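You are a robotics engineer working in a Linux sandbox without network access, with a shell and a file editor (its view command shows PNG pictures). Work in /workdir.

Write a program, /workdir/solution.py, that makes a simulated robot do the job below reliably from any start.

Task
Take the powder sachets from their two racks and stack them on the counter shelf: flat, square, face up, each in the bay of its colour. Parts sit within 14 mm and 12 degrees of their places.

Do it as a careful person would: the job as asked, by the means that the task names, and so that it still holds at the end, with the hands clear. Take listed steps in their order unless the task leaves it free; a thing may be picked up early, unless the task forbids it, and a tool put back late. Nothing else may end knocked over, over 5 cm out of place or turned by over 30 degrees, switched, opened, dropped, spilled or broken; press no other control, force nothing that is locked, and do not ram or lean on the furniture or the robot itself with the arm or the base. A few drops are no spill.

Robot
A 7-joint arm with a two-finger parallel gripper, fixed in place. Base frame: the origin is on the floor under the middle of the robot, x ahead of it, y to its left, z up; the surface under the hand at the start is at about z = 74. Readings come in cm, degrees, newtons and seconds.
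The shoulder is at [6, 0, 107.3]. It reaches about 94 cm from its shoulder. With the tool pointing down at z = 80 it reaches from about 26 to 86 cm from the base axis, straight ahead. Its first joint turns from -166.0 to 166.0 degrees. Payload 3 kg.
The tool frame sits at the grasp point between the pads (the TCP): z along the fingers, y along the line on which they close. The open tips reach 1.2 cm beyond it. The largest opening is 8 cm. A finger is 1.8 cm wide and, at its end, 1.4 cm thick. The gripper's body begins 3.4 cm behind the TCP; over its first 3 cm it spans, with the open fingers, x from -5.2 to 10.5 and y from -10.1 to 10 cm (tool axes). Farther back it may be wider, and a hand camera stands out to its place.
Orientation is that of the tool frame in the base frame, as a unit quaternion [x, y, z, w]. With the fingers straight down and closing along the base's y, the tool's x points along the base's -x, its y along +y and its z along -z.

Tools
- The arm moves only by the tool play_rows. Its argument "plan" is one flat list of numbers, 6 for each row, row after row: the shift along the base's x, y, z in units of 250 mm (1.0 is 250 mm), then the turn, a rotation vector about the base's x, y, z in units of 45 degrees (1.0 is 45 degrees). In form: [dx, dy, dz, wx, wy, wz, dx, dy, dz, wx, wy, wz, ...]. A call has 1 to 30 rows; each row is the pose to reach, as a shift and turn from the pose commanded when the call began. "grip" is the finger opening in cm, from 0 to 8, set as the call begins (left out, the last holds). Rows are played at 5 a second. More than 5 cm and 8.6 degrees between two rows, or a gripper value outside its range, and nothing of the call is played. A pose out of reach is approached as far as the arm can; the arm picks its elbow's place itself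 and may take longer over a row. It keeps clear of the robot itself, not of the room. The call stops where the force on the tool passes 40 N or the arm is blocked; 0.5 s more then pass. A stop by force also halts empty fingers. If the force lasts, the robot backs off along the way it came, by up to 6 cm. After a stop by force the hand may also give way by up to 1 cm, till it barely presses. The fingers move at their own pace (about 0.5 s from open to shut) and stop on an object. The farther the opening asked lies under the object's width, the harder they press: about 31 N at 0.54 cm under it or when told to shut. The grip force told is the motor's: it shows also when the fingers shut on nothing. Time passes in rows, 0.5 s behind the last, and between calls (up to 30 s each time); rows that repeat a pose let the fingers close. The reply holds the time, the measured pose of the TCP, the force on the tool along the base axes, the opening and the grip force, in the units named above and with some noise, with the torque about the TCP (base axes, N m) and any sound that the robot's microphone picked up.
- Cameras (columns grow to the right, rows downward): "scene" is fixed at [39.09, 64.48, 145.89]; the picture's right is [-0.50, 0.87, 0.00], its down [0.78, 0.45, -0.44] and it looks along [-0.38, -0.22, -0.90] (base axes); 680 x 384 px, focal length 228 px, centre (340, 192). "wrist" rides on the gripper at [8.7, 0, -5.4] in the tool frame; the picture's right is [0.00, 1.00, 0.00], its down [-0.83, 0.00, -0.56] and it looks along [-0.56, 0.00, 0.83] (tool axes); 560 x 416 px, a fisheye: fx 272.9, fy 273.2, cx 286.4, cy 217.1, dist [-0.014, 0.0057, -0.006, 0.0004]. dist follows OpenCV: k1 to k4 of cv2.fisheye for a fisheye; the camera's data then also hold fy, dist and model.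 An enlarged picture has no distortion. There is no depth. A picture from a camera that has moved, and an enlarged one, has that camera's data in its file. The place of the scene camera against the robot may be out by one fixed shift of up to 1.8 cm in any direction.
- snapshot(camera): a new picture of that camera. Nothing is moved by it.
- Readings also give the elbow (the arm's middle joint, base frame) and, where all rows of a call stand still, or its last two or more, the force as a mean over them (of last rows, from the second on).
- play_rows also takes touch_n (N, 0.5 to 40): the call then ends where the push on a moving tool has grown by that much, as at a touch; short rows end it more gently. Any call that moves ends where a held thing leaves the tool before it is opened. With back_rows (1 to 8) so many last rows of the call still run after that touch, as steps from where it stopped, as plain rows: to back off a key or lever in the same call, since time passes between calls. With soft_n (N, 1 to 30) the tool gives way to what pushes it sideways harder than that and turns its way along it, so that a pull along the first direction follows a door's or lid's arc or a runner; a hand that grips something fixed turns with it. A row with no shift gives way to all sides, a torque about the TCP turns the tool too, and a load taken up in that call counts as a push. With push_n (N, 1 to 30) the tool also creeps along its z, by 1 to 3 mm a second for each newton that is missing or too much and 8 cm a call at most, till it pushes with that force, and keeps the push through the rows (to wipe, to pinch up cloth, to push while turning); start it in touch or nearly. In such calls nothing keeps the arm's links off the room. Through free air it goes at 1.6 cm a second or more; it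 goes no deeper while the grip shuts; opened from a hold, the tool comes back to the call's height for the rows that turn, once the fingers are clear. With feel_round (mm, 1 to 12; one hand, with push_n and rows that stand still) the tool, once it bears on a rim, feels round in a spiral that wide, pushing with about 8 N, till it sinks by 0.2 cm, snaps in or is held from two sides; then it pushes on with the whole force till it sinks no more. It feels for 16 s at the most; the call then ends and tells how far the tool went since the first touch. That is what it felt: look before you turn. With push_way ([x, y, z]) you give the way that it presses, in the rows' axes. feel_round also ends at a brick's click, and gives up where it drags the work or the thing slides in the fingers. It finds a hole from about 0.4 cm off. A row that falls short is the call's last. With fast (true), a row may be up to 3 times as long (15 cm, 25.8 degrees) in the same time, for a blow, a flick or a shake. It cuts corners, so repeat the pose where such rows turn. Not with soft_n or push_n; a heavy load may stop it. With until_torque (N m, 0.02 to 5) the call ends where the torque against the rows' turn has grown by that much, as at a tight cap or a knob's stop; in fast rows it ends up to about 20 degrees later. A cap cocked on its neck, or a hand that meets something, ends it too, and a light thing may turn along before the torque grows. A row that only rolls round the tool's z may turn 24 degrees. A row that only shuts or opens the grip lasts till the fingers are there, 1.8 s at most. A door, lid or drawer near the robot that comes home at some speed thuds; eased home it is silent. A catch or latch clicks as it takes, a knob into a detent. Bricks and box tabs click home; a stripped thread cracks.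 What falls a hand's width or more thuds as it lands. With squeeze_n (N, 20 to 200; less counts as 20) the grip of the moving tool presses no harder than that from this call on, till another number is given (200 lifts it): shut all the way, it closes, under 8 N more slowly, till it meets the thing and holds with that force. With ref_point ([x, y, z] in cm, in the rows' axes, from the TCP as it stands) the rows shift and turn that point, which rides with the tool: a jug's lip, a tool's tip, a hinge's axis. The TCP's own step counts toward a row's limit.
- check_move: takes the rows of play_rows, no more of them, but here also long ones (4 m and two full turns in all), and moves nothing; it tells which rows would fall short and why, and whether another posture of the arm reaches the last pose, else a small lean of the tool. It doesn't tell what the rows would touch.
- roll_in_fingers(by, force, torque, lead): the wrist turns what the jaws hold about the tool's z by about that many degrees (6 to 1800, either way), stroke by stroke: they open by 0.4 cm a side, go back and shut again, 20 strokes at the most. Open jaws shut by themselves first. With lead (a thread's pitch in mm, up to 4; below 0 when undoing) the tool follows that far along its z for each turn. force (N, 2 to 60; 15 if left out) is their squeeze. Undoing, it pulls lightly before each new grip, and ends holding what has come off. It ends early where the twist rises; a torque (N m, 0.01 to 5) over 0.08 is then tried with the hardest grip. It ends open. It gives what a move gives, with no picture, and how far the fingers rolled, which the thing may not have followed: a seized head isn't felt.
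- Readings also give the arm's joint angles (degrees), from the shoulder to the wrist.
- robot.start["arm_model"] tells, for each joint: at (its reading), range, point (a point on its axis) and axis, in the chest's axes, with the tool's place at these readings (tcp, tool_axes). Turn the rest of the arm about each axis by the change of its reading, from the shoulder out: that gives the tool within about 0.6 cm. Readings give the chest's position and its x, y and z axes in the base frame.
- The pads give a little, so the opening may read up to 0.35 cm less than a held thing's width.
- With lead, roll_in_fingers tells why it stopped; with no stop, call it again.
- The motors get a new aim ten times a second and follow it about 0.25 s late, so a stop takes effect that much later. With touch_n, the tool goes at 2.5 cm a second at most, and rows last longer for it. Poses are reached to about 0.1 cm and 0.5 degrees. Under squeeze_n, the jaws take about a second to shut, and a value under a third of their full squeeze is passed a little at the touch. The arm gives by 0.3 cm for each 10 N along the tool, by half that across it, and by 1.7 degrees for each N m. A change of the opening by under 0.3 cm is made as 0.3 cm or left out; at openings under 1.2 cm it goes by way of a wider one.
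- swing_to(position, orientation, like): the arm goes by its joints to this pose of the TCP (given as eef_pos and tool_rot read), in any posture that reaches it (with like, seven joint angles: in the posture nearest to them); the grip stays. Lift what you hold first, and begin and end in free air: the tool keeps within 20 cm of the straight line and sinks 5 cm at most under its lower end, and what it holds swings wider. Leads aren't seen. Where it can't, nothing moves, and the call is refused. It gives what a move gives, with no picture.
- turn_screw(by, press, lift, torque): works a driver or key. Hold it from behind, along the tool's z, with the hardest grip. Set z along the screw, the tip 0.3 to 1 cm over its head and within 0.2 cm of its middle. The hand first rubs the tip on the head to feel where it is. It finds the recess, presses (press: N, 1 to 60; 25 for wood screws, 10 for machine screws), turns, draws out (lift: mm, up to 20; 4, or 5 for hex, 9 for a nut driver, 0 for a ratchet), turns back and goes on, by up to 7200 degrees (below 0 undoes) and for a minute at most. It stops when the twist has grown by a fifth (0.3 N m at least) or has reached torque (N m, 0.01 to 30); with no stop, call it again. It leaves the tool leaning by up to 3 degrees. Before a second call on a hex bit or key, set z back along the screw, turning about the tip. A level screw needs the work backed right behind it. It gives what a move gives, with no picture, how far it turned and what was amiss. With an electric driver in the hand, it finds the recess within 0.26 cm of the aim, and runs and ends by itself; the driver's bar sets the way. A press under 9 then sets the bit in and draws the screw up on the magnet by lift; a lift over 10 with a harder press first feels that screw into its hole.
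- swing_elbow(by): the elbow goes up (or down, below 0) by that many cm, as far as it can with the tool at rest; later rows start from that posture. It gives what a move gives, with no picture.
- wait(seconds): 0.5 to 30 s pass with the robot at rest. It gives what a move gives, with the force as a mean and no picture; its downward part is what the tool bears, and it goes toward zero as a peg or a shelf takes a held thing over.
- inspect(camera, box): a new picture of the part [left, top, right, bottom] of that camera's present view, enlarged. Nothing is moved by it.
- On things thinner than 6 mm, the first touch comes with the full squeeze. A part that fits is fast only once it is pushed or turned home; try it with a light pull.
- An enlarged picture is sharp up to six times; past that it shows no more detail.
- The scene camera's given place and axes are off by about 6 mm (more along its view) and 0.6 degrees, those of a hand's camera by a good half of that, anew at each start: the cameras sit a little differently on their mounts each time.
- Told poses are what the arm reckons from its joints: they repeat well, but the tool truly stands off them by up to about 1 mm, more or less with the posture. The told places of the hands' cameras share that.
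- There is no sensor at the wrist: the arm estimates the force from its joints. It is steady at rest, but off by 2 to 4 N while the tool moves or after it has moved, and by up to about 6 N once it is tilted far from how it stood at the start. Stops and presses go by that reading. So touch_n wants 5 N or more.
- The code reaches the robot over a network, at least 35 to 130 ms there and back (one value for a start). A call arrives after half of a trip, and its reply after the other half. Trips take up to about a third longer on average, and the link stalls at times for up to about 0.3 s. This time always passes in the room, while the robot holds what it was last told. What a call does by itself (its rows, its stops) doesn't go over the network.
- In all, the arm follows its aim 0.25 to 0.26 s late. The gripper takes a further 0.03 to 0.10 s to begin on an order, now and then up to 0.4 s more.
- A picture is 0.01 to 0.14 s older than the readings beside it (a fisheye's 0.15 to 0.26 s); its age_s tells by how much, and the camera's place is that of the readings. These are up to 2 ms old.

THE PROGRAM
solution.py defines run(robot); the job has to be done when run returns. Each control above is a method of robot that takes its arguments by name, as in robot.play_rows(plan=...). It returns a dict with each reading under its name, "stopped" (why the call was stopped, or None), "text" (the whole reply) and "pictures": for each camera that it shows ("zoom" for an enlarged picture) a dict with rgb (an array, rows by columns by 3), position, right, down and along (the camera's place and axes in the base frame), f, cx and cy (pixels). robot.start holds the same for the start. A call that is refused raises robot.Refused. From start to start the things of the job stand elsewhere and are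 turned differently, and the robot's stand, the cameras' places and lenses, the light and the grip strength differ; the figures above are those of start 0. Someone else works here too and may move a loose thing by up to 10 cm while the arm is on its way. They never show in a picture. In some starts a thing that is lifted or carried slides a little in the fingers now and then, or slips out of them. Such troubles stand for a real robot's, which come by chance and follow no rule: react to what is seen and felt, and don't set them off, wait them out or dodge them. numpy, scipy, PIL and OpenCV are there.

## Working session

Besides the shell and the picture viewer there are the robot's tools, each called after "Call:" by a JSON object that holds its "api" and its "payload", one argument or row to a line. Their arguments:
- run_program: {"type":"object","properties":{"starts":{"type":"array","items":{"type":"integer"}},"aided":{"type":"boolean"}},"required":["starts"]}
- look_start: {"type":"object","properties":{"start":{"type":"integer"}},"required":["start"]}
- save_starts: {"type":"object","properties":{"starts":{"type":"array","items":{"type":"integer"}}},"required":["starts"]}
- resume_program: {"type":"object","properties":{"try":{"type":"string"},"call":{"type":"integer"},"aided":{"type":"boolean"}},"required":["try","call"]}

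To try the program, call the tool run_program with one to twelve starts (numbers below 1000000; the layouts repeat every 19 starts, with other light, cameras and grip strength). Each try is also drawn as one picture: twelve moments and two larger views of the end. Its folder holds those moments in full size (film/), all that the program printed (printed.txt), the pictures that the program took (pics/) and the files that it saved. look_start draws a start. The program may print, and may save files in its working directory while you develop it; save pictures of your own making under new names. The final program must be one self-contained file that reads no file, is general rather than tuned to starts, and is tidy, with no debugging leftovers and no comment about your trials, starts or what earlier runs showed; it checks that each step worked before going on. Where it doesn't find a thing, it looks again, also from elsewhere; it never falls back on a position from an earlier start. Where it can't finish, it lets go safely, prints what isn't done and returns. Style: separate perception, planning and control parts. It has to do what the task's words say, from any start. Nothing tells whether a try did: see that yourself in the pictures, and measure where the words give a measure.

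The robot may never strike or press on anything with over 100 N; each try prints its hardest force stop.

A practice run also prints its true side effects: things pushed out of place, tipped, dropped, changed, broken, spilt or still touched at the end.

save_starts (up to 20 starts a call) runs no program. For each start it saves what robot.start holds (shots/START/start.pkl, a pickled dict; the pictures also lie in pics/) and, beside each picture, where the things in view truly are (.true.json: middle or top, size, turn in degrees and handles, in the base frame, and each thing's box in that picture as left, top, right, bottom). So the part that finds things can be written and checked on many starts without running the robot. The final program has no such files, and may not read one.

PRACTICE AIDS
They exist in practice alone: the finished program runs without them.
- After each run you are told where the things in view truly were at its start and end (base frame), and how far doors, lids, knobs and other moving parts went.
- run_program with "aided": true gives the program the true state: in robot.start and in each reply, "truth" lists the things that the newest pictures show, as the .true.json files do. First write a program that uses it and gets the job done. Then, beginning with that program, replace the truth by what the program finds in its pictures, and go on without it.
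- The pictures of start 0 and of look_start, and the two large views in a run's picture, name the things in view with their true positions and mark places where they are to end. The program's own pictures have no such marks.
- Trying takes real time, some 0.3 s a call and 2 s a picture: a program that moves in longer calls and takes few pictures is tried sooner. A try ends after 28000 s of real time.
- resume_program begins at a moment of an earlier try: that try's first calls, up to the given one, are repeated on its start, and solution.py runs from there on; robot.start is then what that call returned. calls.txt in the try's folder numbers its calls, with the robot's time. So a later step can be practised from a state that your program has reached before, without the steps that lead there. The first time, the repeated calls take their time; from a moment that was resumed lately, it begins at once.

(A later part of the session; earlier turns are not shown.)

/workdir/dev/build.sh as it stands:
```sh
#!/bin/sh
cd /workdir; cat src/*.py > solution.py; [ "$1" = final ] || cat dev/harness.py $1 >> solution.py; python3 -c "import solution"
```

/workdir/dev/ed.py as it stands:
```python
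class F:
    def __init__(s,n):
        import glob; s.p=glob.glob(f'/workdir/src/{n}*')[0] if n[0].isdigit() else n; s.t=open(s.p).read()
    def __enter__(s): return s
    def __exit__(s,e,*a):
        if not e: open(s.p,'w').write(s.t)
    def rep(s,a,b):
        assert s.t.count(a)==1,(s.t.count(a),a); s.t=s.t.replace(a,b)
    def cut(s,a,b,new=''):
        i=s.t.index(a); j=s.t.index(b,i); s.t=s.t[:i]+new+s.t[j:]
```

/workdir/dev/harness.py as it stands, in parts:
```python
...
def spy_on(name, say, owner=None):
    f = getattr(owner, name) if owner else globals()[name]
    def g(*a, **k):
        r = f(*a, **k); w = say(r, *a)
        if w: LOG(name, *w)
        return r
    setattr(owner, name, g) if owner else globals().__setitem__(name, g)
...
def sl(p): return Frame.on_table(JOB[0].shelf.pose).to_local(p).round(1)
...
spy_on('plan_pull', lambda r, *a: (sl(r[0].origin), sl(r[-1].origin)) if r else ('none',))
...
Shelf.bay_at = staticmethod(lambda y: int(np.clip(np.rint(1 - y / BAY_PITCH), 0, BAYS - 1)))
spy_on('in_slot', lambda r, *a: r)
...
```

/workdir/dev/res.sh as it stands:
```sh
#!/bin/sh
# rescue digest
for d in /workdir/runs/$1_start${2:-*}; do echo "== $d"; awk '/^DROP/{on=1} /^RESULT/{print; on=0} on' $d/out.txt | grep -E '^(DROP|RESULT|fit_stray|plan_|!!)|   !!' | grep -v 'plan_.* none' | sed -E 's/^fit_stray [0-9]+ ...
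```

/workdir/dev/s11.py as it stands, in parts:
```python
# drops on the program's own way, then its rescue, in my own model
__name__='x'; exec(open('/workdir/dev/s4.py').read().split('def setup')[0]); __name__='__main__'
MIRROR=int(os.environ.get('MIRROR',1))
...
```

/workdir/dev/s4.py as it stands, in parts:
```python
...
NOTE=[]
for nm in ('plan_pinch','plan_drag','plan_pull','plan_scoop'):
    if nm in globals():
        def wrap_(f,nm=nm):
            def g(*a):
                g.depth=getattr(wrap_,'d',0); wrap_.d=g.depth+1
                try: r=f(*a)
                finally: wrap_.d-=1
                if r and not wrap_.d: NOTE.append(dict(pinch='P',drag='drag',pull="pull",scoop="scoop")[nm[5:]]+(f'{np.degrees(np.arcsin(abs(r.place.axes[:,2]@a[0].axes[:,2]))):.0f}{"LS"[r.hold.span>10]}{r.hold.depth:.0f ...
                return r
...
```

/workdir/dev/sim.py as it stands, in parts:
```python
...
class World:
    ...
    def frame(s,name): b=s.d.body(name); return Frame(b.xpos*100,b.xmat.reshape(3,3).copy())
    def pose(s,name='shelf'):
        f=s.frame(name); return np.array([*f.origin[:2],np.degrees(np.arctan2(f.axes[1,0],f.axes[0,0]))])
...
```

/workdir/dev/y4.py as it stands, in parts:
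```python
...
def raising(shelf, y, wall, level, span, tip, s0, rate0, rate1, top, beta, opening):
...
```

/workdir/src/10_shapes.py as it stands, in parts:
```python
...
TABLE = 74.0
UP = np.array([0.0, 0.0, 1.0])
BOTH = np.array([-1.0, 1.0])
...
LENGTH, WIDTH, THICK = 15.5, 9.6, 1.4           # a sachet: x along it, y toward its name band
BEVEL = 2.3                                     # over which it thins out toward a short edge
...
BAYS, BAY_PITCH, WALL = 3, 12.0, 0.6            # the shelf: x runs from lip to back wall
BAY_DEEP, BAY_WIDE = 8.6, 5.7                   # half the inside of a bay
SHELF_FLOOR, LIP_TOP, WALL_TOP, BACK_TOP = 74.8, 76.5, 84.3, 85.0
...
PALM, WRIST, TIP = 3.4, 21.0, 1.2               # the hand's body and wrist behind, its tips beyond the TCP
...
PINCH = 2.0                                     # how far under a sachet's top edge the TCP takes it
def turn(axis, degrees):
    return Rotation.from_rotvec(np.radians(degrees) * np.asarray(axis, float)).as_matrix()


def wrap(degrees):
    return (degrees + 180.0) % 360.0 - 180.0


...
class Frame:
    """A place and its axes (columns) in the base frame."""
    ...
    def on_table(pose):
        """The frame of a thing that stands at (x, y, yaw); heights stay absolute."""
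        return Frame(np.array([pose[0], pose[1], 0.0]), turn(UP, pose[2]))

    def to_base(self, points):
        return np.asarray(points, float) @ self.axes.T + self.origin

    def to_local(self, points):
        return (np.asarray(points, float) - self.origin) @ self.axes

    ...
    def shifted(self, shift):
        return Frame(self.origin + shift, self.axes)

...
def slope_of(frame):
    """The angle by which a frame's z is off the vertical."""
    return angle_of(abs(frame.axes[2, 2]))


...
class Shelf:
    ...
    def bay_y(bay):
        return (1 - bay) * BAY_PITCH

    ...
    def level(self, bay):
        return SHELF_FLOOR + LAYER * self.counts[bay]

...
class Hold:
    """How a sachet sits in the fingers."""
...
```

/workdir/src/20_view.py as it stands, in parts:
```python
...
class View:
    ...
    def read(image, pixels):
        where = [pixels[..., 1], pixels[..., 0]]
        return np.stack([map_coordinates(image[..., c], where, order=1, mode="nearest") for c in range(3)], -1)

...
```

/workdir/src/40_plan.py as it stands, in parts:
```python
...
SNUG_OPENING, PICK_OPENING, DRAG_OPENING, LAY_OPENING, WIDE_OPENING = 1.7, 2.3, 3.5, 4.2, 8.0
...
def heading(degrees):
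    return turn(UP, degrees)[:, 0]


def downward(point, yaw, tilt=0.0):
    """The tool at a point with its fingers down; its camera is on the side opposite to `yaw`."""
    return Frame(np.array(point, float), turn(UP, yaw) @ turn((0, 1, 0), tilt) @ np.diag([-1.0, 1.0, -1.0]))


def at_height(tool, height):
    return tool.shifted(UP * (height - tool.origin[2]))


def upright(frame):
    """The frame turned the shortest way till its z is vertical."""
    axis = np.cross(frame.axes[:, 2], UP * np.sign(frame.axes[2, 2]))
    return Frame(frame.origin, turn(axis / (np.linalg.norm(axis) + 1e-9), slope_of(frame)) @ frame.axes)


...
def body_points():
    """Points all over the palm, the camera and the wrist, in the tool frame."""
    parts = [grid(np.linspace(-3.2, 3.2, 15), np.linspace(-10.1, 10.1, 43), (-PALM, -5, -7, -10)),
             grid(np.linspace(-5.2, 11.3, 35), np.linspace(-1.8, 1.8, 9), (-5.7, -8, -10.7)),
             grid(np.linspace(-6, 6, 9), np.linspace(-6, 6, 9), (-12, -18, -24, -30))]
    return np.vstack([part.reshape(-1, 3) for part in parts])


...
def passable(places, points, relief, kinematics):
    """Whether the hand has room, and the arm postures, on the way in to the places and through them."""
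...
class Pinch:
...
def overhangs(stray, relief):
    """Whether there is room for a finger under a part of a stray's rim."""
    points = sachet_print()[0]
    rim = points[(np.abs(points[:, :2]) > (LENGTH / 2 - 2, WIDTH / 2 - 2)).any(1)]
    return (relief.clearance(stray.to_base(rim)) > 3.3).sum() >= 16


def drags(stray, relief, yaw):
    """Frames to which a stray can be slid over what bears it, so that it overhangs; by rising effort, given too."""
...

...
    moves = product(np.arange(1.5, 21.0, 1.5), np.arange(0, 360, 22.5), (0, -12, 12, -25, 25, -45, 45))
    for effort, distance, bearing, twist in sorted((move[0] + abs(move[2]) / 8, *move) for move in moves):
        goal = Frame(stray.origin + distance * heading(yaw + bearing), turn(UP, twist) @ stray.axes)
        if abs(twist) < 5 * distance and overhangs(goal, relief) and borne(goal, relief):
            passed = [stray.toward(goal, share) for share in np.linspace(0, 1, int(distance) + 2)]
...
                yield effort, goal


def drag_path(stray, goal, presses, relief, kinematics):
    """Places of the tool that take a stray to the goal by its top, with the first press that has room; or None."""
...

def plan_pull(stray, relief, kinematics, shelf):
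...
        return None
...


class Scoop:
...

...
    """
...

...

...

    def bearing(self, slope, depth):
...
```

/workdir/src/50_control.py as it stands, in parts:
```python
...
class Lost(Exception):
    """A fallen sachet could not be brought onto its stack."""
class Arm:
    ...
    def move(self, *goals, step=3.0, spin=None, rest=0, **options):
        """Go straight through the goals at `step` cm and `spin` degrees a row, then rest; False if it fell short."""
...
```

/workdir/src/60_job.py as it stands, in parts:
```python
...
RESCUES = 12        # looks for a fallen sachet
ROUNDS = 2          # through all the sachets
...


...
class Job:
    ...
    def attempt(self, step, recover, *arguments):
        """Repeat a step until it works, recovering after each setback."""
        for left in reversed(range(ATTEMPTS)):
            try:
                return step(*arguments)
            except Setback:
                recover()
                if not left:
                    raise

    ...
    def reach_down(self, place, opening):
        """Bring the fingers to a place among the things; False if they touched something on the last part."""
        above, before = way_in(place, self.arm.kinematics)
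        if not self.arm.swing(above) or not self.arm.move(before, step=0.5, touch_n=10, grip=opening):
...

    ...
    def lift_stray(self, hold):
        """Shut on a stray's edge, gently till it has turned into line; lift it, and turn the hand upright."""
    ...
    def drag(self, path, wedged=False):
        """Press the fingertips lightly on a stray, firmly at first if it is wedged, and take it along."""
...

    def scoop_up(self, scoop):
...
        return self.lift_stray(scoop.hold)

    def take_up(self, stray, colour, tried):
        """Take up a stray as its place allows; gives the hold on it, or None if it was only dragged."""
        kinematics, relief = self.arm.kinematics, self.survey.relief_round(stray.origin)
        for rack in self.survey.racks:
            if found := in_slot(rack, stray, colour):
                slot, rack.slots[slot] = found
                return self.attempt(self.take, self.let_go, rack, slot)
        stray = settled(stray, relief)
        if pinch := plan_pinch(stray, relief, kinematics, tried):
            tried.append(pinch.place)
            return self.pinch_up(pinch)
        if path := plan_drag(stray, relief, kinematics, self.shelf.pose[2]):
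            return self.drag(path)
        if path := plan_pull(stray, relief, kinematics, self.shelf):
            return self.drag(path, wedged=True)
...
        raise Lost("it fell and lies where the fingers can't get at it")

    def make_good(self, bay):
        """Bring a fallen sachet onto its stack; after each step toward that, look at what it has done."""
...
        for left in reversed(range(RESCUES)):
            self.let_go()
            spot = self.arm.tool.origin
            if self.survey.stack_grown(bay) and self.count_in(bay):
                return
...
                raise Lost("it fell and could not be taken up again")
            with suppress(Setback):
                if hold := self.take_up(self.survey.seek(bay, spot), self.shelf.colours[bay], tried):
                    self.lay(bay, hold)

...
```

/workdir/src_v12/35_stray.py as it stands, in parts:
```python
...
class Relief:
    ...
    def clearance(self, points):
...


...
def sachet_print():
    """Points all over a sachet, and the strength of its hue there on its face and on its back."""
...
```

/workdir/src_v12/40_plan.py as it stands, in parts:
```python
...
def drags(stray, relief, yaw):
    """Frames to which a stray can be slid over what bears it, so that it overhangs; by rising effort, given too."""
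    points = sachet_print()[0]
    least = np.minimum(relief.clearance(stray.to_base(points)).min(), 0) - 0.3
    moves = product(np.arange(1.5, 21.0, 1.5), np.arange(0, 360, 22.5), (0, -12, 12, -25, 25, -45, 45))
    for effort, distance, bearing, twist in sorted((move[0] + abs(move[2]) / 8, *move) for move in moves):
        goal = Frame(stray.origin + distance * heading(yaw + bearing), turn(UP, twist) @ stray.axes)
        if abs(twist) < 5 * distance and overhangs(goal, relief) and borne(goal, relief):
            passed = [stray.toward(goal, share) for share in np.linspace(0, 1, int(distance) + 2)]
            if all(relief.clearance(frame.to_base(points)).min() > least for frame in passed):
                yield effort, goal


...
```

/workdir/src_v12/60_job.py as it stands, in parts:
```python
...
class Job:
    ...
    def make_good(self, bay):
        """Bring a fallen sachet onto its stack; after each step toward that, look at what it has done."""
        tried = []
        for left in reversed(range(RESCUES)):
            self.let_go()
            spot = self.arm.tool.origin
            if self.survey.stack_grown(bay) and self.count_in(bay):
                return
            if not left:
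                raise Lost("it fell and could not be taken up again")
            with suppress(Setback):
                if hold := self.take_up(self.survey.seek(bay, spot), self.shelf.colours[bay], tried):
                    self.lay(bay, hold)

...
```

Call:
{"api": "run_program", "payload": {
  "starts": [1,5]
}}

```text
start 1: the program ran to its end; ended at 451 s after 219 calls; force stops 0; side effects: none; picture: runs/072_start1/film.png
truly, at the start (base frame, cm): washing powder sachet middle [0.5, 47.7, 79.3], turned -45.0 degrees; washing powder sachet middle [2.9, 50.3, 79.3], turned -45.0 degrees; washing powder sachet middle [5.3, 52.8, 79.3], turned -45.0 degrees; washing powder sachet middle [7.7, 55.3, 79.3], turned -45.0 degrees; washing powder sachet middle [10.1, 57.8, 79.3], turned -45.0 degrees; washing powder sachet middle [12.6, 60.4, 79.3], turned -45.0 degrees; washing powder sachet middle [15.0, 62.9, 79.3], turned -45.0 degrees; washing powder sachet middle [17.4, 65.4, 79.3], turned -45.0 degrees; washing powder sachet middle [19.8, 67.9, 79.3], turned -45.0 degrees; washing powder sachet middle [53.3, 12.8, 79.3], turned 0.0 degrees; washing powder sachet middle [55.6, 15.4, 79.3], turned 0.0 degrees; washing powder sachet middle [57.9, 18.0, 79.3], turned 0.0 degrees; washing powder sachet middle [60.3, 20.6, 79.3], turned 0.0 degrees; washing powder sachet middle [62.6, 23.2, 79.3], turned 0.0 degrees; washing powder sachet middle [64.9, 25.8, 79.3], turned 0.0 degrees; washing powder sachet middle [67.3, 28.4, 79.3], turned 0.0 degrees
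truly, at the end (base frame, cm): washing powder sachet middle [-4.9, 44.7, 79.3], turned 39.0 degrees; washing powder sachet middle [-2.1, 46.8, 79.3], turned 39.0 degrees; washing powder sachet middle [0.6, 49.1, 79.3], turned 39.0 degrees; washing powder sachet middle [3.5, 51.1, 79.3], turned 39.0 degrees; washing powder sachet middle [22.9, 47.1, 77.0], turned 137.0 degrees; washing powder sachet middle [9.0, 55.4, 79.3], turned 38.0 degrees; washing powder sachet middle [23.7, 47.4, 75.5], turned 137.0 degrees; washing powder sachet middle [14.6, 59.7, 79.3], turned 38.0 degrees; washing powder sachet middle [17.3, 61.8, 79.3], turned 39.0 degrees; washing powder sachet middle [53.3, 12.8, 79.3], turned 0.0 degrees; washing powder sachet middle [55.6, 15.4, 79.3], turned 0.0 degrees; washing powder sachet middle [57.9, 18.0, 79.3], turned 0.0 degrees; washing powder sachet middle [60.3, 20.6, 79.3], turned 0.0 degrees; washing powder sachet middle [62.6, 23.2, 79.3], turned 0.0 degrees; washing powder sachet middle [64.9, 25.8, 79.3], turned 0.0 degrees; washing powder sachet middle [67.3, 28.4, 79.3], turned 0.0 degrees
Not done: the orange sachet from slot 5 of the left rack: it fell and was not found again

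start 5: the program ran to its end; ended at 2956 s after 1189 calls; force stops 0; side effects: st shelf tipped; st shelf on the floor; st orange on the floor; st orange on the floor; st green on the floor; st green on the floor; picture: runs/072_start5/film.png
truly, at the start (base frame, cm): washing powder sachet middle [20.2, 61.3, 79.3], turned 0.0 degrees; washing powder sachet middle [22.5, 63.9, 79.3], turned 0.0 degrees; washing powder sachet middle [24.9, 66.5, 79.3], turned 0.0 degrees; washing powder sachet middle [27.3, 69.0, 79.3], turned 0.0 degrees; washing powder sachet middle [29.7, 71.6, 79.3], turned 0.0 degrees; washing powder sachet middle [32.1, 74.1, 79.3], turned 0.0 degrees; washing powder sachet middle [34.5, 76.7, 79.3], turned 0.0 degrees; washing powder sachet middle [36.9, 79.3, 79.3], turned 0.0 degrees; washing powder sachet middle [39.3, 81.8, 79.3], turned 0.0 degrees; washing powder sachet middle [58.9, 13.1, 79.3], turned 0.0 degrees; washing powder sachet middle [61.2, 15.7, 79.3], turned 0.0 degrees; washing powder sachet middle [63.6, 18.3, 79.3], turned 0.0 degrees; washing powder sachet middle [65.9, 20.9, 79.3], turned 0.0 degrees; washing powder sachet middle [68.2, 23.5, 79.3], turned 0.0 degrees; washing powder sachet middle [70.6, 26.1, 79.3], turned 0.0 degrees; washing powder sachet middle [72.9, 28.7, 79.3], turned 0.0 degrees
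truly, at the end (base frame, cm): washing powder sachet middle [10.6, 52.3, 79.3], turned 27.0 degrees; washing powder sachet middle [13.3, 54.7, 79.3], turned 27.0 degrees; washing powder sachet middle [15.8, 57.2, 79.3], turned 27.0 degrees; washing powder sachet middle [18.3, 59.5, 79.3], turned 26.0 degrees; washing powder sachet middle [27.8, 7.4, 3.3], turned 104.0 degrees; washing powder sachet middle [23.9, 63.8, 79.3], turned 26.0 degrees; washing powder sachet middle [29.2, 68.4, 79.3], turned 26.0 degrees; washing powder sachet middle [40.9, 24.3, 78.8], turned 28.0 degrees; washing powder sachet middle [59.8, -1.3, 79.3], turned 59.0 degrees; washing powder sachet middle [60.8, 2.0, 79.3], turned 59.0 degrees; washing powder sachet middle [62.1, 5.3, 79.3], turned 59.0 degrees; washing powder sachet middle [63.6, 8.5, 79.3], turned 59.0 degrees; washing powder sachet middle [22.6, -16.5, 2.8], turned 151.0 degrees; washing powder sachet middle [65.7, 15.1, 79.3], turned 59.0 degrees; washing powder sachet middle [68.2, 21.7, 79.3], turned 59.0 degrees; washing powder sachet middle [69.5, 25.0, 79.3], turned 59.0 degrees
Not done: the orange sachet from slot 5 of the left rack: it fell and could not be taken up again
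Not done: the green sachet from slot 5 of the right rack: it fell and lies where the fingers can't get at it
Not done: the purple sachet from slot 9 of the left rack: it fell and was not found again
```

```bash
cd /workdir; dev/res.sh 072
```

```text
== /workdir/runs/072_start1
DROP orange [1, 0, 0] call 70
  fit [-0.5 12.7 76.8] 0.3 1.3 down
plan_pull [-3.9 12.7 78.8] [-15.3 12.7 78.8]
  fit [-0.8 12.7 76.8] -0.0 1.6 down
plan_pull [-4.1 12.7 78.8] [-15.3 12.7 78.8]
  fit [-0.8 12.7 76.8] 0.6 1.6 down
plan_pull [-4.1 12.7 78.8] [-15.3 12.7 78.8]
!! SETBACK it fell and was not found again
RESULT FAIL it fell and was not found again
== /workdir/runs/072_start5
DROP orange [1, 0, 0] call 72
  fit [ 0.0 12.6 77. ] 0.2 1.9 down
plan_pull [-3.3 12.6 78.8] [-15.3 12.6 78.8]
  fit [-0.7 12.7 76.8] 0.2 1.4 down
plan_pull [-4.1 12.8 78.8] [-15.3 12.8 78.8]
  fit [-0.7 12.8 76.8] 0.1 1.0 down
plan_pull [-4. 12.8 78.8] [-15.3 12.8 78.8]
  fit [-0.7 12.7 76.8] 0.1 0.9 down
plan_pull [-4.1 12.7 78.8] [-15.3 12.7 78.8]
  fit [-0.8 12.8 76.7] 0.7 0.3 down
plan_drag [-2.7 12.8 78.8] [-8.7 12.8 78.8]
  fit [-0.7 12.8 76.8] 0.2 0.5 down
plan_drag [-2.6 12.8 78.8] [-5.6 12.8 78.8]
  fit [-0.7 12.7 76.8] 0.4 0.6 down
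plan_drag [-2.6 12.8 78.8] [-5.6 12.8 78.8]
  fit [-0.8 12.7 76.8] 0.8 1.6 down
plan_drag [-2.6 12.7 78.8] [-7.1 12.7 78.8]
  fit [-0.8 12.8 76.7] -0.1 0.0 down
 !! REFUSED swing_to it found no way there; nothing moved
  fit [-0.7 12.8 76.8] 0.3 0.7 down
plan_drag [-2.6 12.8 78.8] [-7.1 12.8 78.8]
  fit [-0.8 12.8 76.7] 0.8 0.1 down
 !! REFUSED swing_to it found no way there; nothing moved
  fit [-0.8 12.8 76.8] 0.1 0.5 down
plan_drag [-2.6 12.8 78.8] [-5.6 12.8 78.8]
  fit [-0.7 12.7 76.8] 0.4 1.1 down
 !! REFUSED swing_to it found no way there; nothing moved
  fit [-0.8 12.7 76.8] 0.8 0.5 down
plan_drag [-2.6 12.7 78.8] [-6.8 11. 78.8]
!! SETBACK it fell and could not be taken up again
RESULT FAIL it fell and could not be taken up again
DROP green [1, 0, 1] call 554
  fit [ -0.0 -12.8 76.8] 0.4 0.5 down
plan_pull [ -3.4 -12.8 78.8] [-15.3 -12.8 78.8]
  fit [ -0.6 -12.7 76.8] -0.4 0.9 down
plan_pull [ -3.9 -12.7 78.8] [-15.3 -12.7 78.8]
  fit [ -0.7 -12.4 76.9 ] 2.2 4.8 down
plan_pull [ -4. -12.6 78.8] [-15.3 -12.6 78.8]
  fit [ -0.6 -12.7 76.8] 0.2 1.2 down
plan_pull [ -4. -12.7 78.8] [-15.3 -12.7 78.8]
  fit [ -0.6 -12.8 76.8] 0.0 0.7 down
plan_pull [ -3.9 -12.8 78.8] [-15.3 -12.8 78.8]
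  fit [ -0.6 -12.8 76.8] 0.8 1.4 down
plan_drag [ -2.5 -12.8 78.8] [ -8.5 -12.8 78.8]
  fit [ -0.6 -12.8 76.9] 0.8 3.3 down
plan_drag [ -2.5 -12.9 78.8] [ -8.5 -12.9 78.8]
  fit [ -0.6 -12.8 76.9] 0.1 2.5 down
plan_drag [ -2.5 -12.8 78.8] [ -8.5 -12.8 78.8]
  fit [ -0.7 -12.7 76.8] -0.5 1.7 down
plan_drag [ -2.5 -12.7 78.8] [ -6.7 -11. 78.8]
  fit [ -0.8 -14.2 76.6] 0.1 23.0 down
plan_drag [ -2.7 -13.5 78.4] [ -7.2 -13.5 78.4]
!! SETBACK the fingertips did not come down on it
  fit [ -0.5 -14.3 76.8] 0.3 25.4 down
!! SETBACK it fell and lies where the fingers can't get at it
RESULT FAIL it fell and lies where the fingers can't get at it
RESULT FAIL it fell and was not found again
```

```bash
cd /workdir; cat > /tmp/e.py <<'EOF'
exec(open('dev/ed.py').read())
with F('40') as f:
    f.cut('''    points = sachet_print()[0]
    least = np.minimum(''','''    moves = product(np.arange(1.5''','''    def headroom(frame):
        return np.percentile(relief.clearance(frame.to_base(sachet_print()[0])), 3)

    least = min(headroom(stray), THICK / 2) - 0.2
''')
    f.rep("if all(relief.clearance(frame.to_base(points)).min() > least for frame in passed):","if all(headroom(frame) > least for frame in passed):")
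    f.t=f.t[:f.t.index('def plan_pull')]+'''def plan_pull(stray, relief, kinematics, shelf):
    """Places of the tool that press a stray flat that is shut in beside the shelf, and pull it out; or None."""
    (x, y, z), along = Frame.on_table(shelf.pose).to_local(stray.origin), stray.axes[:, 0] @ heading(shelf.pose[2])
    if abs(y) < 1.5 * BAY_PITCH or z > TABLE + 3.8 or abs(along) < 0.85 or x < -BAY_DEEP:
        return None
    flat = at_height(upright(stray), TABLE + THICK / 2)
    presses = list(product((0, 1, -1, 2, -2), -np.sign(along) * np.array([3.3, 1.5]), (0, 6, -6, 12, -12), (90, -90)))
    ways = product((x + 13, x / 2 + 6), (heading(shelf.pose[2]), np.sign(along) * flat.axes[:, 0]))
    paths = (drag_path(flat, flat.shifted(-way * toward), presses, relief, kinematics) for way, toward in ways)
    return next(filter(None, paths), None)


class Scoop:
    """A way to take up a stray that lies low behind a bay's lip, where it can't be dragged out.

    It is dragged against the back wall.  Then one pad of the open tool goes down in front of it and raises it by
    friction; to keep up the pressure, the pad's way cuts into the wall's place, and the light shelf gives a little.
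    """
    STEEPEST = 70.0

    def __init__(self, shelf, bay, stray, side):
        self.shelf, self.side, self.level = Frame.on_table(shelf.pose), side, shelf.level(bay)
        x, self.y, _ = self.shelf.to_local(stray.origin)
        twist = wrap(2 * np.degrees(np.arctan2(*(stray.axes[:, 0] @ self.shelf.axes)[1::-1]))) / 2
        slack = BAY_DEEP - LENGTH / 2 - x
        self.at_wall = slack < 0.3 and abs(twist) < 2.5
        self.backed = Frame(stray.origin + (slack + 0.4) * self.shelf.axes[:, 0], turn(UP, -twist) @ stray.axes)
        self.lean, tip, self.foot = (15.0, 0.05, -0.8) if shelf.counts[bay] else (10.0, 0.33, 0.2)
        self.first = self.pad(BAY_DEEP - LENGTH, tip, self.lean, 0.0)
        slopes = np.r_[0:16:2.5, 20:46:5]
        self.raising = [self.bearing(slope, THICK / 2 - tip) for slope in slopes] + [self.in_line()]
        face = np.sign(stray.axes[2, 2] * self.raising[-1].axes[:, 1] @ self.shelf.axes[:, 0])
        self.hold = Hold(face, LENGTH, doubt=1.5)

    def pad(self, x, height, lean, depth, aside=WIDE_OPENING / 2):
        """The leaning tool with the near finger's pad at a point, `depth` from its tip."""
        leaning = self.shelf.axes @ turn((0, 1, 0), -lean)
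        origin = self.shelf.to_base((x, self.y, self.level + height)) + leaning @ (aside, 0, TIP - depth)
        return Frame(origin, leaning @ downward(UP, 90 * self.side).axes)

    def bearing(self, slope, depth):
        """The tool as it bears the near edge; once the sachet is steep, that edge slides up the pad."""
        sin, cos = np.sin(np.radians(slope)), np.cos(np.radians(slope))
        x = BAY_DEEP + np.interp(slope, (0, 10, 45), (0.2, 0.75, 1.7)) - LENGTH * cos
        height = LENGTH * sin + max(THICK / 2 - BEVEL * sin, self.foot)
        lean = np.interp(slope, (7, 20), (self.lean, 90 - self.STEEPEST))
        return self.pad(x, height, lean, np.interp(slope, (38, 55), (depth, 2.5)))

    def in_line(self):
        return self.pad(BAY_DEEP + 1.0, self.foot, 90 - self.STEEPEST, PINCH + TIP - LENGTH, aside=0.0)


def plan_scoop(stray, relief, kinematics, shelf):
    """The scoop for a stray that lies flat in a bay, and the drag that has to come first, if any; or None."""
    x, y, z = Frame.on_table(shelf.pose).to_local(stray.origin)
    bay = int(np.clip(np.rint(1 - y / BAY_PITCH), 0, BAYS - 1))
    along = stray.axes[:, 0] @ heading(shelf.pose[2])
    inside = abs(x) < 3 and abs(y - shelf.bay_y(bay)) < 2 and z < min(shelf.level(bay) + 1.5, WALL_TOP - 1)
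    if not inside or abs(along) < 0.97 or slope_of(stray) > 9:
        return None
    for scoop in (Scoop(shelf, bay, stray, side) for side in BOTH):
        presses = product([0], [-3.3 * np.sign(along)], [0], (90, -90))
        path = None if scoop.at_wall else drag_path(stray, scoop.backed, presses, relief, kinematics)
        if (path or scoop.at_wall) and passable([scoop.first, *scoop.raising[::3]], body_points(), relief, kinematics):
            return scoop, path
    return None


'''
with F('60') as f:
    f.rep('''    def take_up(self''','''    def scoop_up(self, scoop):
        if not self.reach_down(scoop.first, WIDE_OPENING):
            self.arm.move(scoop.first, step=0.1, touch_n=12)
        self.arm.move(*scoop.raising, step=0.8)
        return self.lift_stray(scoop.hold)

    def take_up(self''')
    f.rep('''        raise Lost("it fell and lies where''','''        if plan := plan_scoop(stray, relief, kinematics, self.shelf):
            scoop, path = plan
            return self.drag(path) if path else self.scoop_up(scoop)
        raise Lost("it fell and lies where''')
    f.rep("        tried = []\n","        tried, before = [], self.shelf.pose\n")
    f.rep('''            if not left:
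                raise Lost("it fell and could not''','''            if not left or np.hypot(*(self.shelf.pose - before)[:2]) > SHOVE:
                raise Lost("it fell and could not''')
    f.rep("ROUNDS = 2          # through all the sachets\n","ROUNDS = 2          # through all the sachets\nSHOVE = 3.5         # of the shelf, at which a rescue is given up\n")
with F('dev/harness.py') as f:
    f.rep("Shelf.bay_at =","spy_on('plan_scoop', lambda r, *a: (r[0].at_wall, sl(r[0].first.origin), r[0].hold) if r else ('none',))\nShelf.bay_at =")
with F('dev/s4.py') as f:
    f.rep("'plan_pull')","'plan_pull','plan_scoop')"); f.rep('pull="pull"','pull="pull",scoop="scoop"')
EOF
python3 /tmp/e.py; export OMP_NUM_THREADS=1 OPENBLAS_NUM_THREADS=1; V=1 python3 dev/s11.py "[4,102,194,242,87,240]" 1; sed -E 's/ +/ /g; s/at\[[^]]*\]//' /tmp/s4.txt | cut -c1-330
```

```text
fails 1 of 6 peak 12 cpu 4.9 | flat0 1/2 flat1 4/4
FAIL 87 flat0 k[3, 0, 0] b2  [ -0.2 -11.8 75.5] y4 s0 dn -> [ -0.2 -11.8 75.5] y4 s0 dn F0 !an't_get_at_it
ok 240 flat0 k[0, 0, 0] b0  [-0.6 12.4 75.5] y-1 s0 dn -> [ 0.6 12.4 75.5] y0 s0 up F8 scoop [-4. 12.]>[-2. 12.] [ 0.7 12.4 75.5] y-2 s0 dn scoop [-3. 12.]>[-2. 13.] [ 0.7 12.4 75.5] y-1 s0 dn scoop [-3. 13.]>[-2. 12.] [ 0.8 12.4 75.5] y0 s0 dn scoop laid
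ok 4 flat1 k[1, 0, 0] b0  [ 0.5 11.9 77. ] y-0 s0 dn -> [ 0.5 12.7 77. ] y0 s0 up F12 scoop [-3. 12.]>[-2. 12.] [ 0.8 11.8 76.9] y1 s0 dn scoop [-2. 12.]>[-2. 12.] [ 0.8 11.7 77. ] y1 s0 dn scoop laid
ok 102 flat1 k[3, 0, 1] b2  [ -0.2 -11.9 77. ] y2 s0 dn -> [ 0.5 -12.1 77. ] y0 s0 up F10 scoop [ -4. -12.]>[ -2. -12.] [ 0.6 -11.8 77. ] y3 s0 dn scoop laid
ok 194 flat1 k[3, 0, 1] b2  [ 0.6 -11.5 77. ] y-2 s0 dn -> [ 0.4 -12.1 77. ] y1 s0 up F8 scoop laid
ok 242 flat1 k[1, 0, 0] b0  [ 0.1 11.8 77. ] y1 s0 dn -> [ 0.3 12.5 77. ] y-1 s0 up F10 scoop [-3. 12.]>[-2. 12.] [ 0.8 11.7 77. ] y0 s0 dn scoop laid
```

```bash
cd /workdir; ls; ls dev src; wc -l src/*; cat dev/build.sh
```

```text
MUJOCO_LOG.TXT
dev
pics
runs
shots
solution.py
src
src_v1
src_v10
src_v11
src_v12
src_v2
src_v3
src_v4
src_v5
src_v6
src_v7
src_v8
src_v9
start0
dev:
acc.py
base.py
build.sh
cam.py
dg.sh
drops.py
e1.py
e2.py
e3.py
e4.py
e5.py
ed.py
f2.sh
fails.sh
falls.py
h1.py
h2.py
h3.py
h4.py
h5.py
h6.py
h7.py
harness.py
k1.py
k2.py
kin.py
last.sh
layouts.pkl
lib.py
mkres.py
mkset.py
mont.py
p1.py
p2.py
realdrops.pkl
res.sh
s1.py
s10.py
s11.py
s2.py
s3.py
s4.py
s5.py
s6.py
s7.py
s8.py
s9.py
shelves.pkl
sim.py
sum.sh
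v1.py
v10.py
v11.py
v12.py
v2.py
v3.py
v4.py
v5.py
v6.py
v7.py
v8.py
v9.py
w1.py
w2.py
w3.py
w4.py
x1.py
x2.py
x3.py
x4.py
x5.py
x6.py
x7.py
y1.py
y10.py
y11.py
y12.py
y2.py
y3.py
y4.py
y5.py
y6.py
y7.py
y8.py
y9.py
z1.py
z2.py
z3.py
z4.py
z5.py
z6.py

src:
00_head.py
10_shapes.py
20_view.py
30_read.py
35_stray.py
40_plan.py
50_control.py
60_job.py
   18 src/00_head.py
  288 src/10_shapes.py
  232 src/20_view.py
  128 src/30_read.py
  115 src/35_stray.py
  434 src/40_plan.py
   98 src/50_control.py
  502 src/60_job.py
 1815 total
#!/bin/sh
cd /workdir; cat src/*.py > solution.py; [ "$1" = final ] || cat dev/harness.py $1 >> solution.py; python3 -c "import solution"
```

```bash
cd /workdir; cat src/00_head* src/10_shapes*
```

```text
"""Stack the powder sachets from their two racks in the bays of the counter shelf.

A sachet is wider than the gripper opens, so it is pinched by its faces at the
top edge, stood on its lower edge beside one wall of its bay, and then tipped
over with a finger under it until it lies face up.

Parts: shapes, perception, planning, control, the job.  Units: cm, degrees, N.
"""
from contextlib import suppress
from dataclasses import dataclass, field, replace
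from itertools import chain, islice, product, takewhile

import cv2
import numpy as np
from scipy.ndimage import map_coordinates, uniform_filter1d
from scipy.optimize import least_squares
from scipy.spatial.transform import Rotation

# =============================================================================
# Shapes
# =============================================================================

TABLE = 74.0
UP = np.array([0.0, 0.0, 1.0])
BOTH = np.array([-1.0, 1.0])
COLOURS = ("orange", "purple", "green")
SIDES = {1: "left", -1: "right"}

LENGTH, WIDTH, THICK = 15.5, 9.6, 1.4           # a sachet: x along it, y toward its name band
BEVEL = 2.3                                     # over which it thins out toward a short edge
BAND_HALF, BAND_NEAR, BAND_FAR = 6.8, 1.8, 4.15
LAYER = 1.45                                    # what each sachet adds to a stack

SLOTS, PITCH, SLOT_WIDTH = 9, 3.5, 1.7          # a rack: x runs along its slots' row
RACK_HALF, BLOCK_HALF = 16.3, 8.15
RACK_FLOOR, RACK_TOP = 74.5, 79.5
SACHET_TOP = RACK_FLOOR + WIDTH
SACHETS = len(SIDES) * SLOTS

BAYS, BAY_PITCH, WALL = 3, 12.0, 0.6            # the shelf: x runs from lip to back wall
BAY_DEEP, BAY_WIDE = 8.6, 5.7                   # half the inside of a bay
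SHELF_FLOOR, LIP_TOP, WALL_TOP, BACK_TOP = 74.8, 76.5, 84.3, 85.0
WALL_KNEE = 1.7                                 # where the dividers' slope ends
LABEL_HALF, LABEL_LOW, LABEL_HIGH = 4.5, 81.0, 84.0
BRINK = -21.8                                   # the counter's front edge, in the shelf's frame
STAND_HALF = (17.5, 22.5)                       # the plate under the robot, which is as high as the counter

PALM, WRIST, TIP = 3.4, 21.0, 1.2               # the hand's body and wrist behind, its tips beyond the TCP
FINGER_HALF, FINGER_THICK = 0.9, 1.4
PINCH = 2.0                                     # how far under a sachet's top edge the TCP takes it


def turn(axis, degrees):
    return Rotation.from_rotvec(np.radians(degrees) * np.asarray(axis, float)).as_matrix()


def wrap(degrees):
    return (degrees + 180.0) % 360.0 - 180.0


def angle_of(cosine):
    return np.degrees(np.arccos(np.clip(cosine, -1, 1)))


def apart(pose, other):
    """Whether two poses on the table (x, y, yaw) differ by more than the errors of seeing them."""
    return np.hypot(*(pose - other)[:2]) > 1.5 or abs(wrap(pose[2] - other[2])) > 4.0


@dataclass
class Frame:
    """A place and its axes (columns) in the base frame."""
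    origin: np.ndarray
    axes: np.ndarray

    @staticmethod
    def on_table(pose):
        """The frame of a thing that stands at (x, y, yaw); heights stay absolute."""
        return Frame(np.array([pose[0], pose[1], 0.0]), turn(UP, pose[2]))

    def to_base(self, points):
        return np.asarray(points, float) @ self.axes.T + self.origin

    def to_local(self, points):
        return (np.asarray(points, float) - self.origin) @ self.axes

    def place(self, solids):
        """Solids given in this frame, in the base frame."""
        normals = [solid[:, :3] @ self.axes.T for solid in solids]
        return [np.c_[normal, solid[:, 3] + normal @ self.origin] for normal, solid in zip(normals, solids)]

    def shifted(self, shift):
        return Frame(self.origin + shift, self.axes)

    def turn_to(self, other):
        return Rotation.from_matrix(other.axes @ self.axes.T).as_rotvec(degrees=True)

    def toward(self, other, share):
        """The frame at that share of the straight way to the other."""
        return Frame(self.origin + share * (other.origin - self.origin), turn(self.turn_to(other), share) @ self.axes)


def slope_of(frame):
    """The angle by which a frame's z is off the vertical."""
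    return angle_of(abs(frame.axes[2, 2]))


def box(x, y, z):
    """A solid as six half-spaces (normal, offset), from its three ranges."""
    return np.array([[-1, 0, 0, -min(x)], [1, 0, 0, max(x)], [0, -1, 0, -min(y)],
                     [0, 1, 0, max(y)], [0, 0, -1, -min(z)], [0, 0, 1, max(z)]], float)


def grid(*ranges):
    return np.stack(np.meshgrid(*ranges, indexing="ij"), -1)


def along_edges(edges, spacing):
    """Sample points on line segments, with the direction of the segment at each."""
    points, tangents = [], []
    for a, b in np.array(edges, float):
        length = np.linalg.norm(b - a)
        count = max(2, int(length / spacing))
        points.append(a + np.outer((np.arange(count) + 0.5) / count, b - a))
        tangents.append(np.tile((b - a) / length, (count, 1)))
    return np.vstack(points), np.vstack(tangents)


@dataclass
class Sachet:
    colour: str
    facing: int         # its printed face looks along (+1) or against (-1) the rack's x
    shift: float = 0.0  # along its slot


UNREAD = Sachet("unread", 0)


@dataclass
class Rack:
    pose: np.ndarray    # x, y, yaw
    side: int           # left (+1) or right (-1) of the shelf
    slots: list = field(default_factory=lambda: [UNREAD] * SLOTS)
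    drawn: float = 0.0  # how far the robot has drawn it in
    BRIGHT_TOPS, LEAST_OUTLINE = False, 0.4
    PERIOD = (PITCH, 0.0, 0.0)

    def __str__(self):
        return f"the {SIDES[self.side]} rack"

    def filled(self):
        return [slot for slot, sachet in enumerate(self.slots) if sachet]

    def known(self):
        return [slot for slot in self.filled() if self.slots[slot] is not UNREAD]

    @staticmethod
    def slot_x(slot):
        return (slot - (SLOTS - 1) / 2) * PITCH

    @staticmethod
    def tints():
        """The range of its colours' distances from the table's grey."""
        return 0.25, np.inf

    def blocks(self):
        sides = [self.slot_x(k) + s * SLOT_WIDTH / 2 for k in range(SLOTS) for s in (-1, 1)]
        return np.reshape([-RACK_HALF] + sides + [RACK_HALF], (-1, 2))

    def solids(self):
        solids = [box(x, (-BLOCK_HALF, BLOCK_HALF), (TABLE, RACK_TOP)) for x in self.blocks()]
        solids.append(box((-RACK_HALF, RACK_HALF), (-BLOCK_HALF, BLOCK_HALF), (TABLE, RACK_FLOOR)))
        return solids + [self.content(slot) for slot in self.filled()]

    def content(self, slot):
        return box(self.slot_x(slot) + 0.5 * BOTH, LENGTH / 2 * BOTH, (RACK_FLOOR, SACHET_TOP))

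    def patches(self, colour):
        """The solids that show that colour's hue, and how strongly."""
        wood = [(box(RACK_HALF * BOTH, BLOCK_HALF * BOTH, (TABLE, RACK_TOP)), 0.35 * (colour == "orange"))]
        return wood + [(self.content(slot), 0.5) for slot in self.filled() if self.slots[slot].colour == colour]

    def edges(self):
        y, z = BLOCK_HALF, RACK_TOP
        sides = [((x, -y, z), (x, y, z)) for x in self.blocks().ravel()]
        ends = [((a + 0.2, s * y, z), (b - 0.2, s * y, z)) for a, b in self.blocks() for s in (-1, 1)]
        feet = [((-RACK_HALF, s * y, TABLE), (RACK_HALF, s * y, TABLE)) for s in (-1, 1)]
        return along_edges(sides + ends + ends + feet, 0.8)

    def outline(self):
        corners = list(grid((-RACK_HALF, RACK_HALF), (-BLOCK_HALF, BLOCK_HALF), (TABLE, RACK_TOP)).reshape(-1, 3))
        corners += [(self.slot_x(k), s * LENGTH / 2, SACHET_TOP) for k in self.filled() for s in (-1, 1)]
        return np.array(corners)


@dataclass
class Shelf:
    pose: np.ndarray
    colours: list = field(default_factory=list)
    counts: list = field(default_factory=lambda: [0] * BAYS)
    tops: list = field(default_factory=lambda: [np.zeros(3)] * BAYS)    # poses of the top sachets in their bays
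    margin: float = 0.5                                                 # taken round a stack's sachets
    BRIGHT_TOPS, LEAST_OUTLINE = True, 0.15
    PERIOD = (0.0, BAY_PITCH, 0.0)

    def __str__(self):
        return "the shelf"

    @staticmethod
    def bay_y(bay):
        return (1 - bay) * BAY_PITCH

    def tints(self):
        return 0.06, np.inf if any(self.counts) else 0.3

    def level(self, bay):
        return SHELF_FLOOR + LAYER * self.counts[bay]

    def solids(self):
        deep, wide = BAY_DEEP + WALL, 1.5 * BAY_PITCH + WALL / 2
        solids = [box((-deep, deep), (-wide, wide), (TABLE, SHELF_FLOOR)),
                  box((-deep, -BAY_DEEP), (-wide, wide), (TABLE, LIP_TOP)),
                  box((BAY_DEEP, deep), (-wide, wide), (TABLE, BACK_TOP))]
        slope = np.array([LIP_TOP - WALL_TOP, 0, WALL_KNEE + BAY_DEEP])
        slope /= np.linalg.norm(slope)
        for y in BAY_PITCH * np.arange(-1.5, 2):
            divider = box((-BAY_DEEP, BAY_DEEP), (y - WALL / 2, y + WALL / 2), (TABLE, WALL_TOP))
            solids.append(np.vstack([divider, np.append(slope, slope @ (WALL_KNEE, 0, WALL_TOP))]))
        return solids + [self.stack(bay) for bay in range(BAYS)]

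    def stack(self, bay):
        x, y = (size / 2 + self.margin for size in (LENGTH, WIDTH))
        normal = np.array([THICK / 2, 0, BEVEL]) / np.hypot(THICK / 2, BEVEL)
        offset = normal @ (LENGTH / 2 - BEVEL + self.margin, 0, self.level(bay))
        bevels = [np.append(normal * (side, 1, 1), offset) for side in BOTH]
        return np.vstack([box(x * BOTH, self.bay_y(bay) + y * BOTH, (TABLE, self.level(bay))), *bevels])

    def patches(self, colour):
        """The solids that show that colour's hue, and how strongly."""
        bay = self.colours.index(colour)
        y, heights = self.bay_y(bay), (TABLE, self.level(bay))
        label = box((BAY_DEEP, BAY_DEEP + WALL), y + LABEL_HALF * BOTH, (LABEL_LOW, LABEL_HIGH))
        top, band = Frame.on_table(self.tops[bay] + (0, y, 0)).place(
            [box(LENGTH / 2 * BOTH, WIDTH / 2 * BOTH, heights), box(BAND_HALF * BOTH, (BAND_NEAR, BAND_FAR), heights)])
        return [(label, 1.0)] + ([(self.stack(bay), 0.45), (top, 0.7), (band, 0.1)] if self.counts[bay] else [])

    def edges(self):
        """The rims of the walls' tops, each running with its top on the left."""
        deep, wide = BAY_DEEP + WALL, 1.5 * BAY_PITCH + WALL / 2
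        edges = [((x, -s * wide, z), (x, s * wide, z)) for x, z, s in
                 ((-deep, LIP_TOP, -1), (-BAY_DEEP, LIP_TOP, 1), (BAY_DEEP, BACK_TOP, -1), (deep, BACK_TOP, 1))]
        for y in BAY_PITCH * np.arange(-1.5, 2):
            for s in (-1, 1):
                side = y - s * WALL / 2
                line = [(-BAY_DEEP, side, LIP_TOP), (WALL_KNEE, side, WALL_TOP), (BAY_DEEP, side, WALL_TOP)][::s]
                edges += [line[:2], line[1:]]
        return along_edges(edges, 0.7)

    def outline(self):
        deep, wide = BAY_DEEP + WALL, 1.5 * BAY_PITCH + WALL / 2
        profile = ((-deep, TABLE), (-deep, LIP_TOP), (WALL_KNEE, WALL_TOP), (deep, BACK_TOP), (deep, TABLE))
        return np.array([(x, y, z) for x, z in profile for y in (-wide, wide)])


@dataclass
class Beyond:
    """Room behind the shelf or outside a rack, where other things may stand."""
    pose: np.ndarray
    solid: np.ndarray

    @staticmethod
    def all_round(shelf, racks):
        slope = np.array([-0.77, 0.0, 0.64])
        behind = np.vstack([box((0, 60), 60 * BOTH, (TABLE, 101)), np.append(slope, slope @ (14, 0, TABLE))])
        outside = [Beyond(rack.pose, box(40 * BOTH, (12 * rack.side, 60 * rack.side), (TABLE, 98))) for rack in racks]
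        return [Beyond(shelf.pose, behind), *outside]

    def solids(self):
        return [self.solid]

    @staticmethod
    def patches(colour):
        return []


@dataclass
class Hold:
    """How a sachet sits in the fingers."""
    face: int               # its printed face looks along (+1) or against (-1) the tool's y
    span: float = WIDTH     # from the held edge to the far one
    depth: float = PINCH    # of the TCP under the held edge
    offset: float = 0.0     # of its middle along the tool's x
    doubt: float = 0.0      # by how much the depth may be greater


def solids_of(things):
    return [solid for thing in things for solid in Frame.on_table(thing.pose).place(thing.solids())]


def hand_solids(opening, holding):
    """The hand, and the sachet that it may hold, as its own camera sees them, in the tool frame."""
    fingers = [box((-1.3, 1.3), (s * (opening / 2 - 0.2), s * (opening / 2 + 3.0)), (-4, TIP + 0.2)) for s in (-1, 1)]
    held = [box(LENGTH / 2 * BOTH, 0.5 * BOTH, (0, WIDTH - PINCH))] if holding else []
    return fingers + held + [box((-3.2, 3.2), (-11, 11), (-12, -PALM + 0.3))]
```

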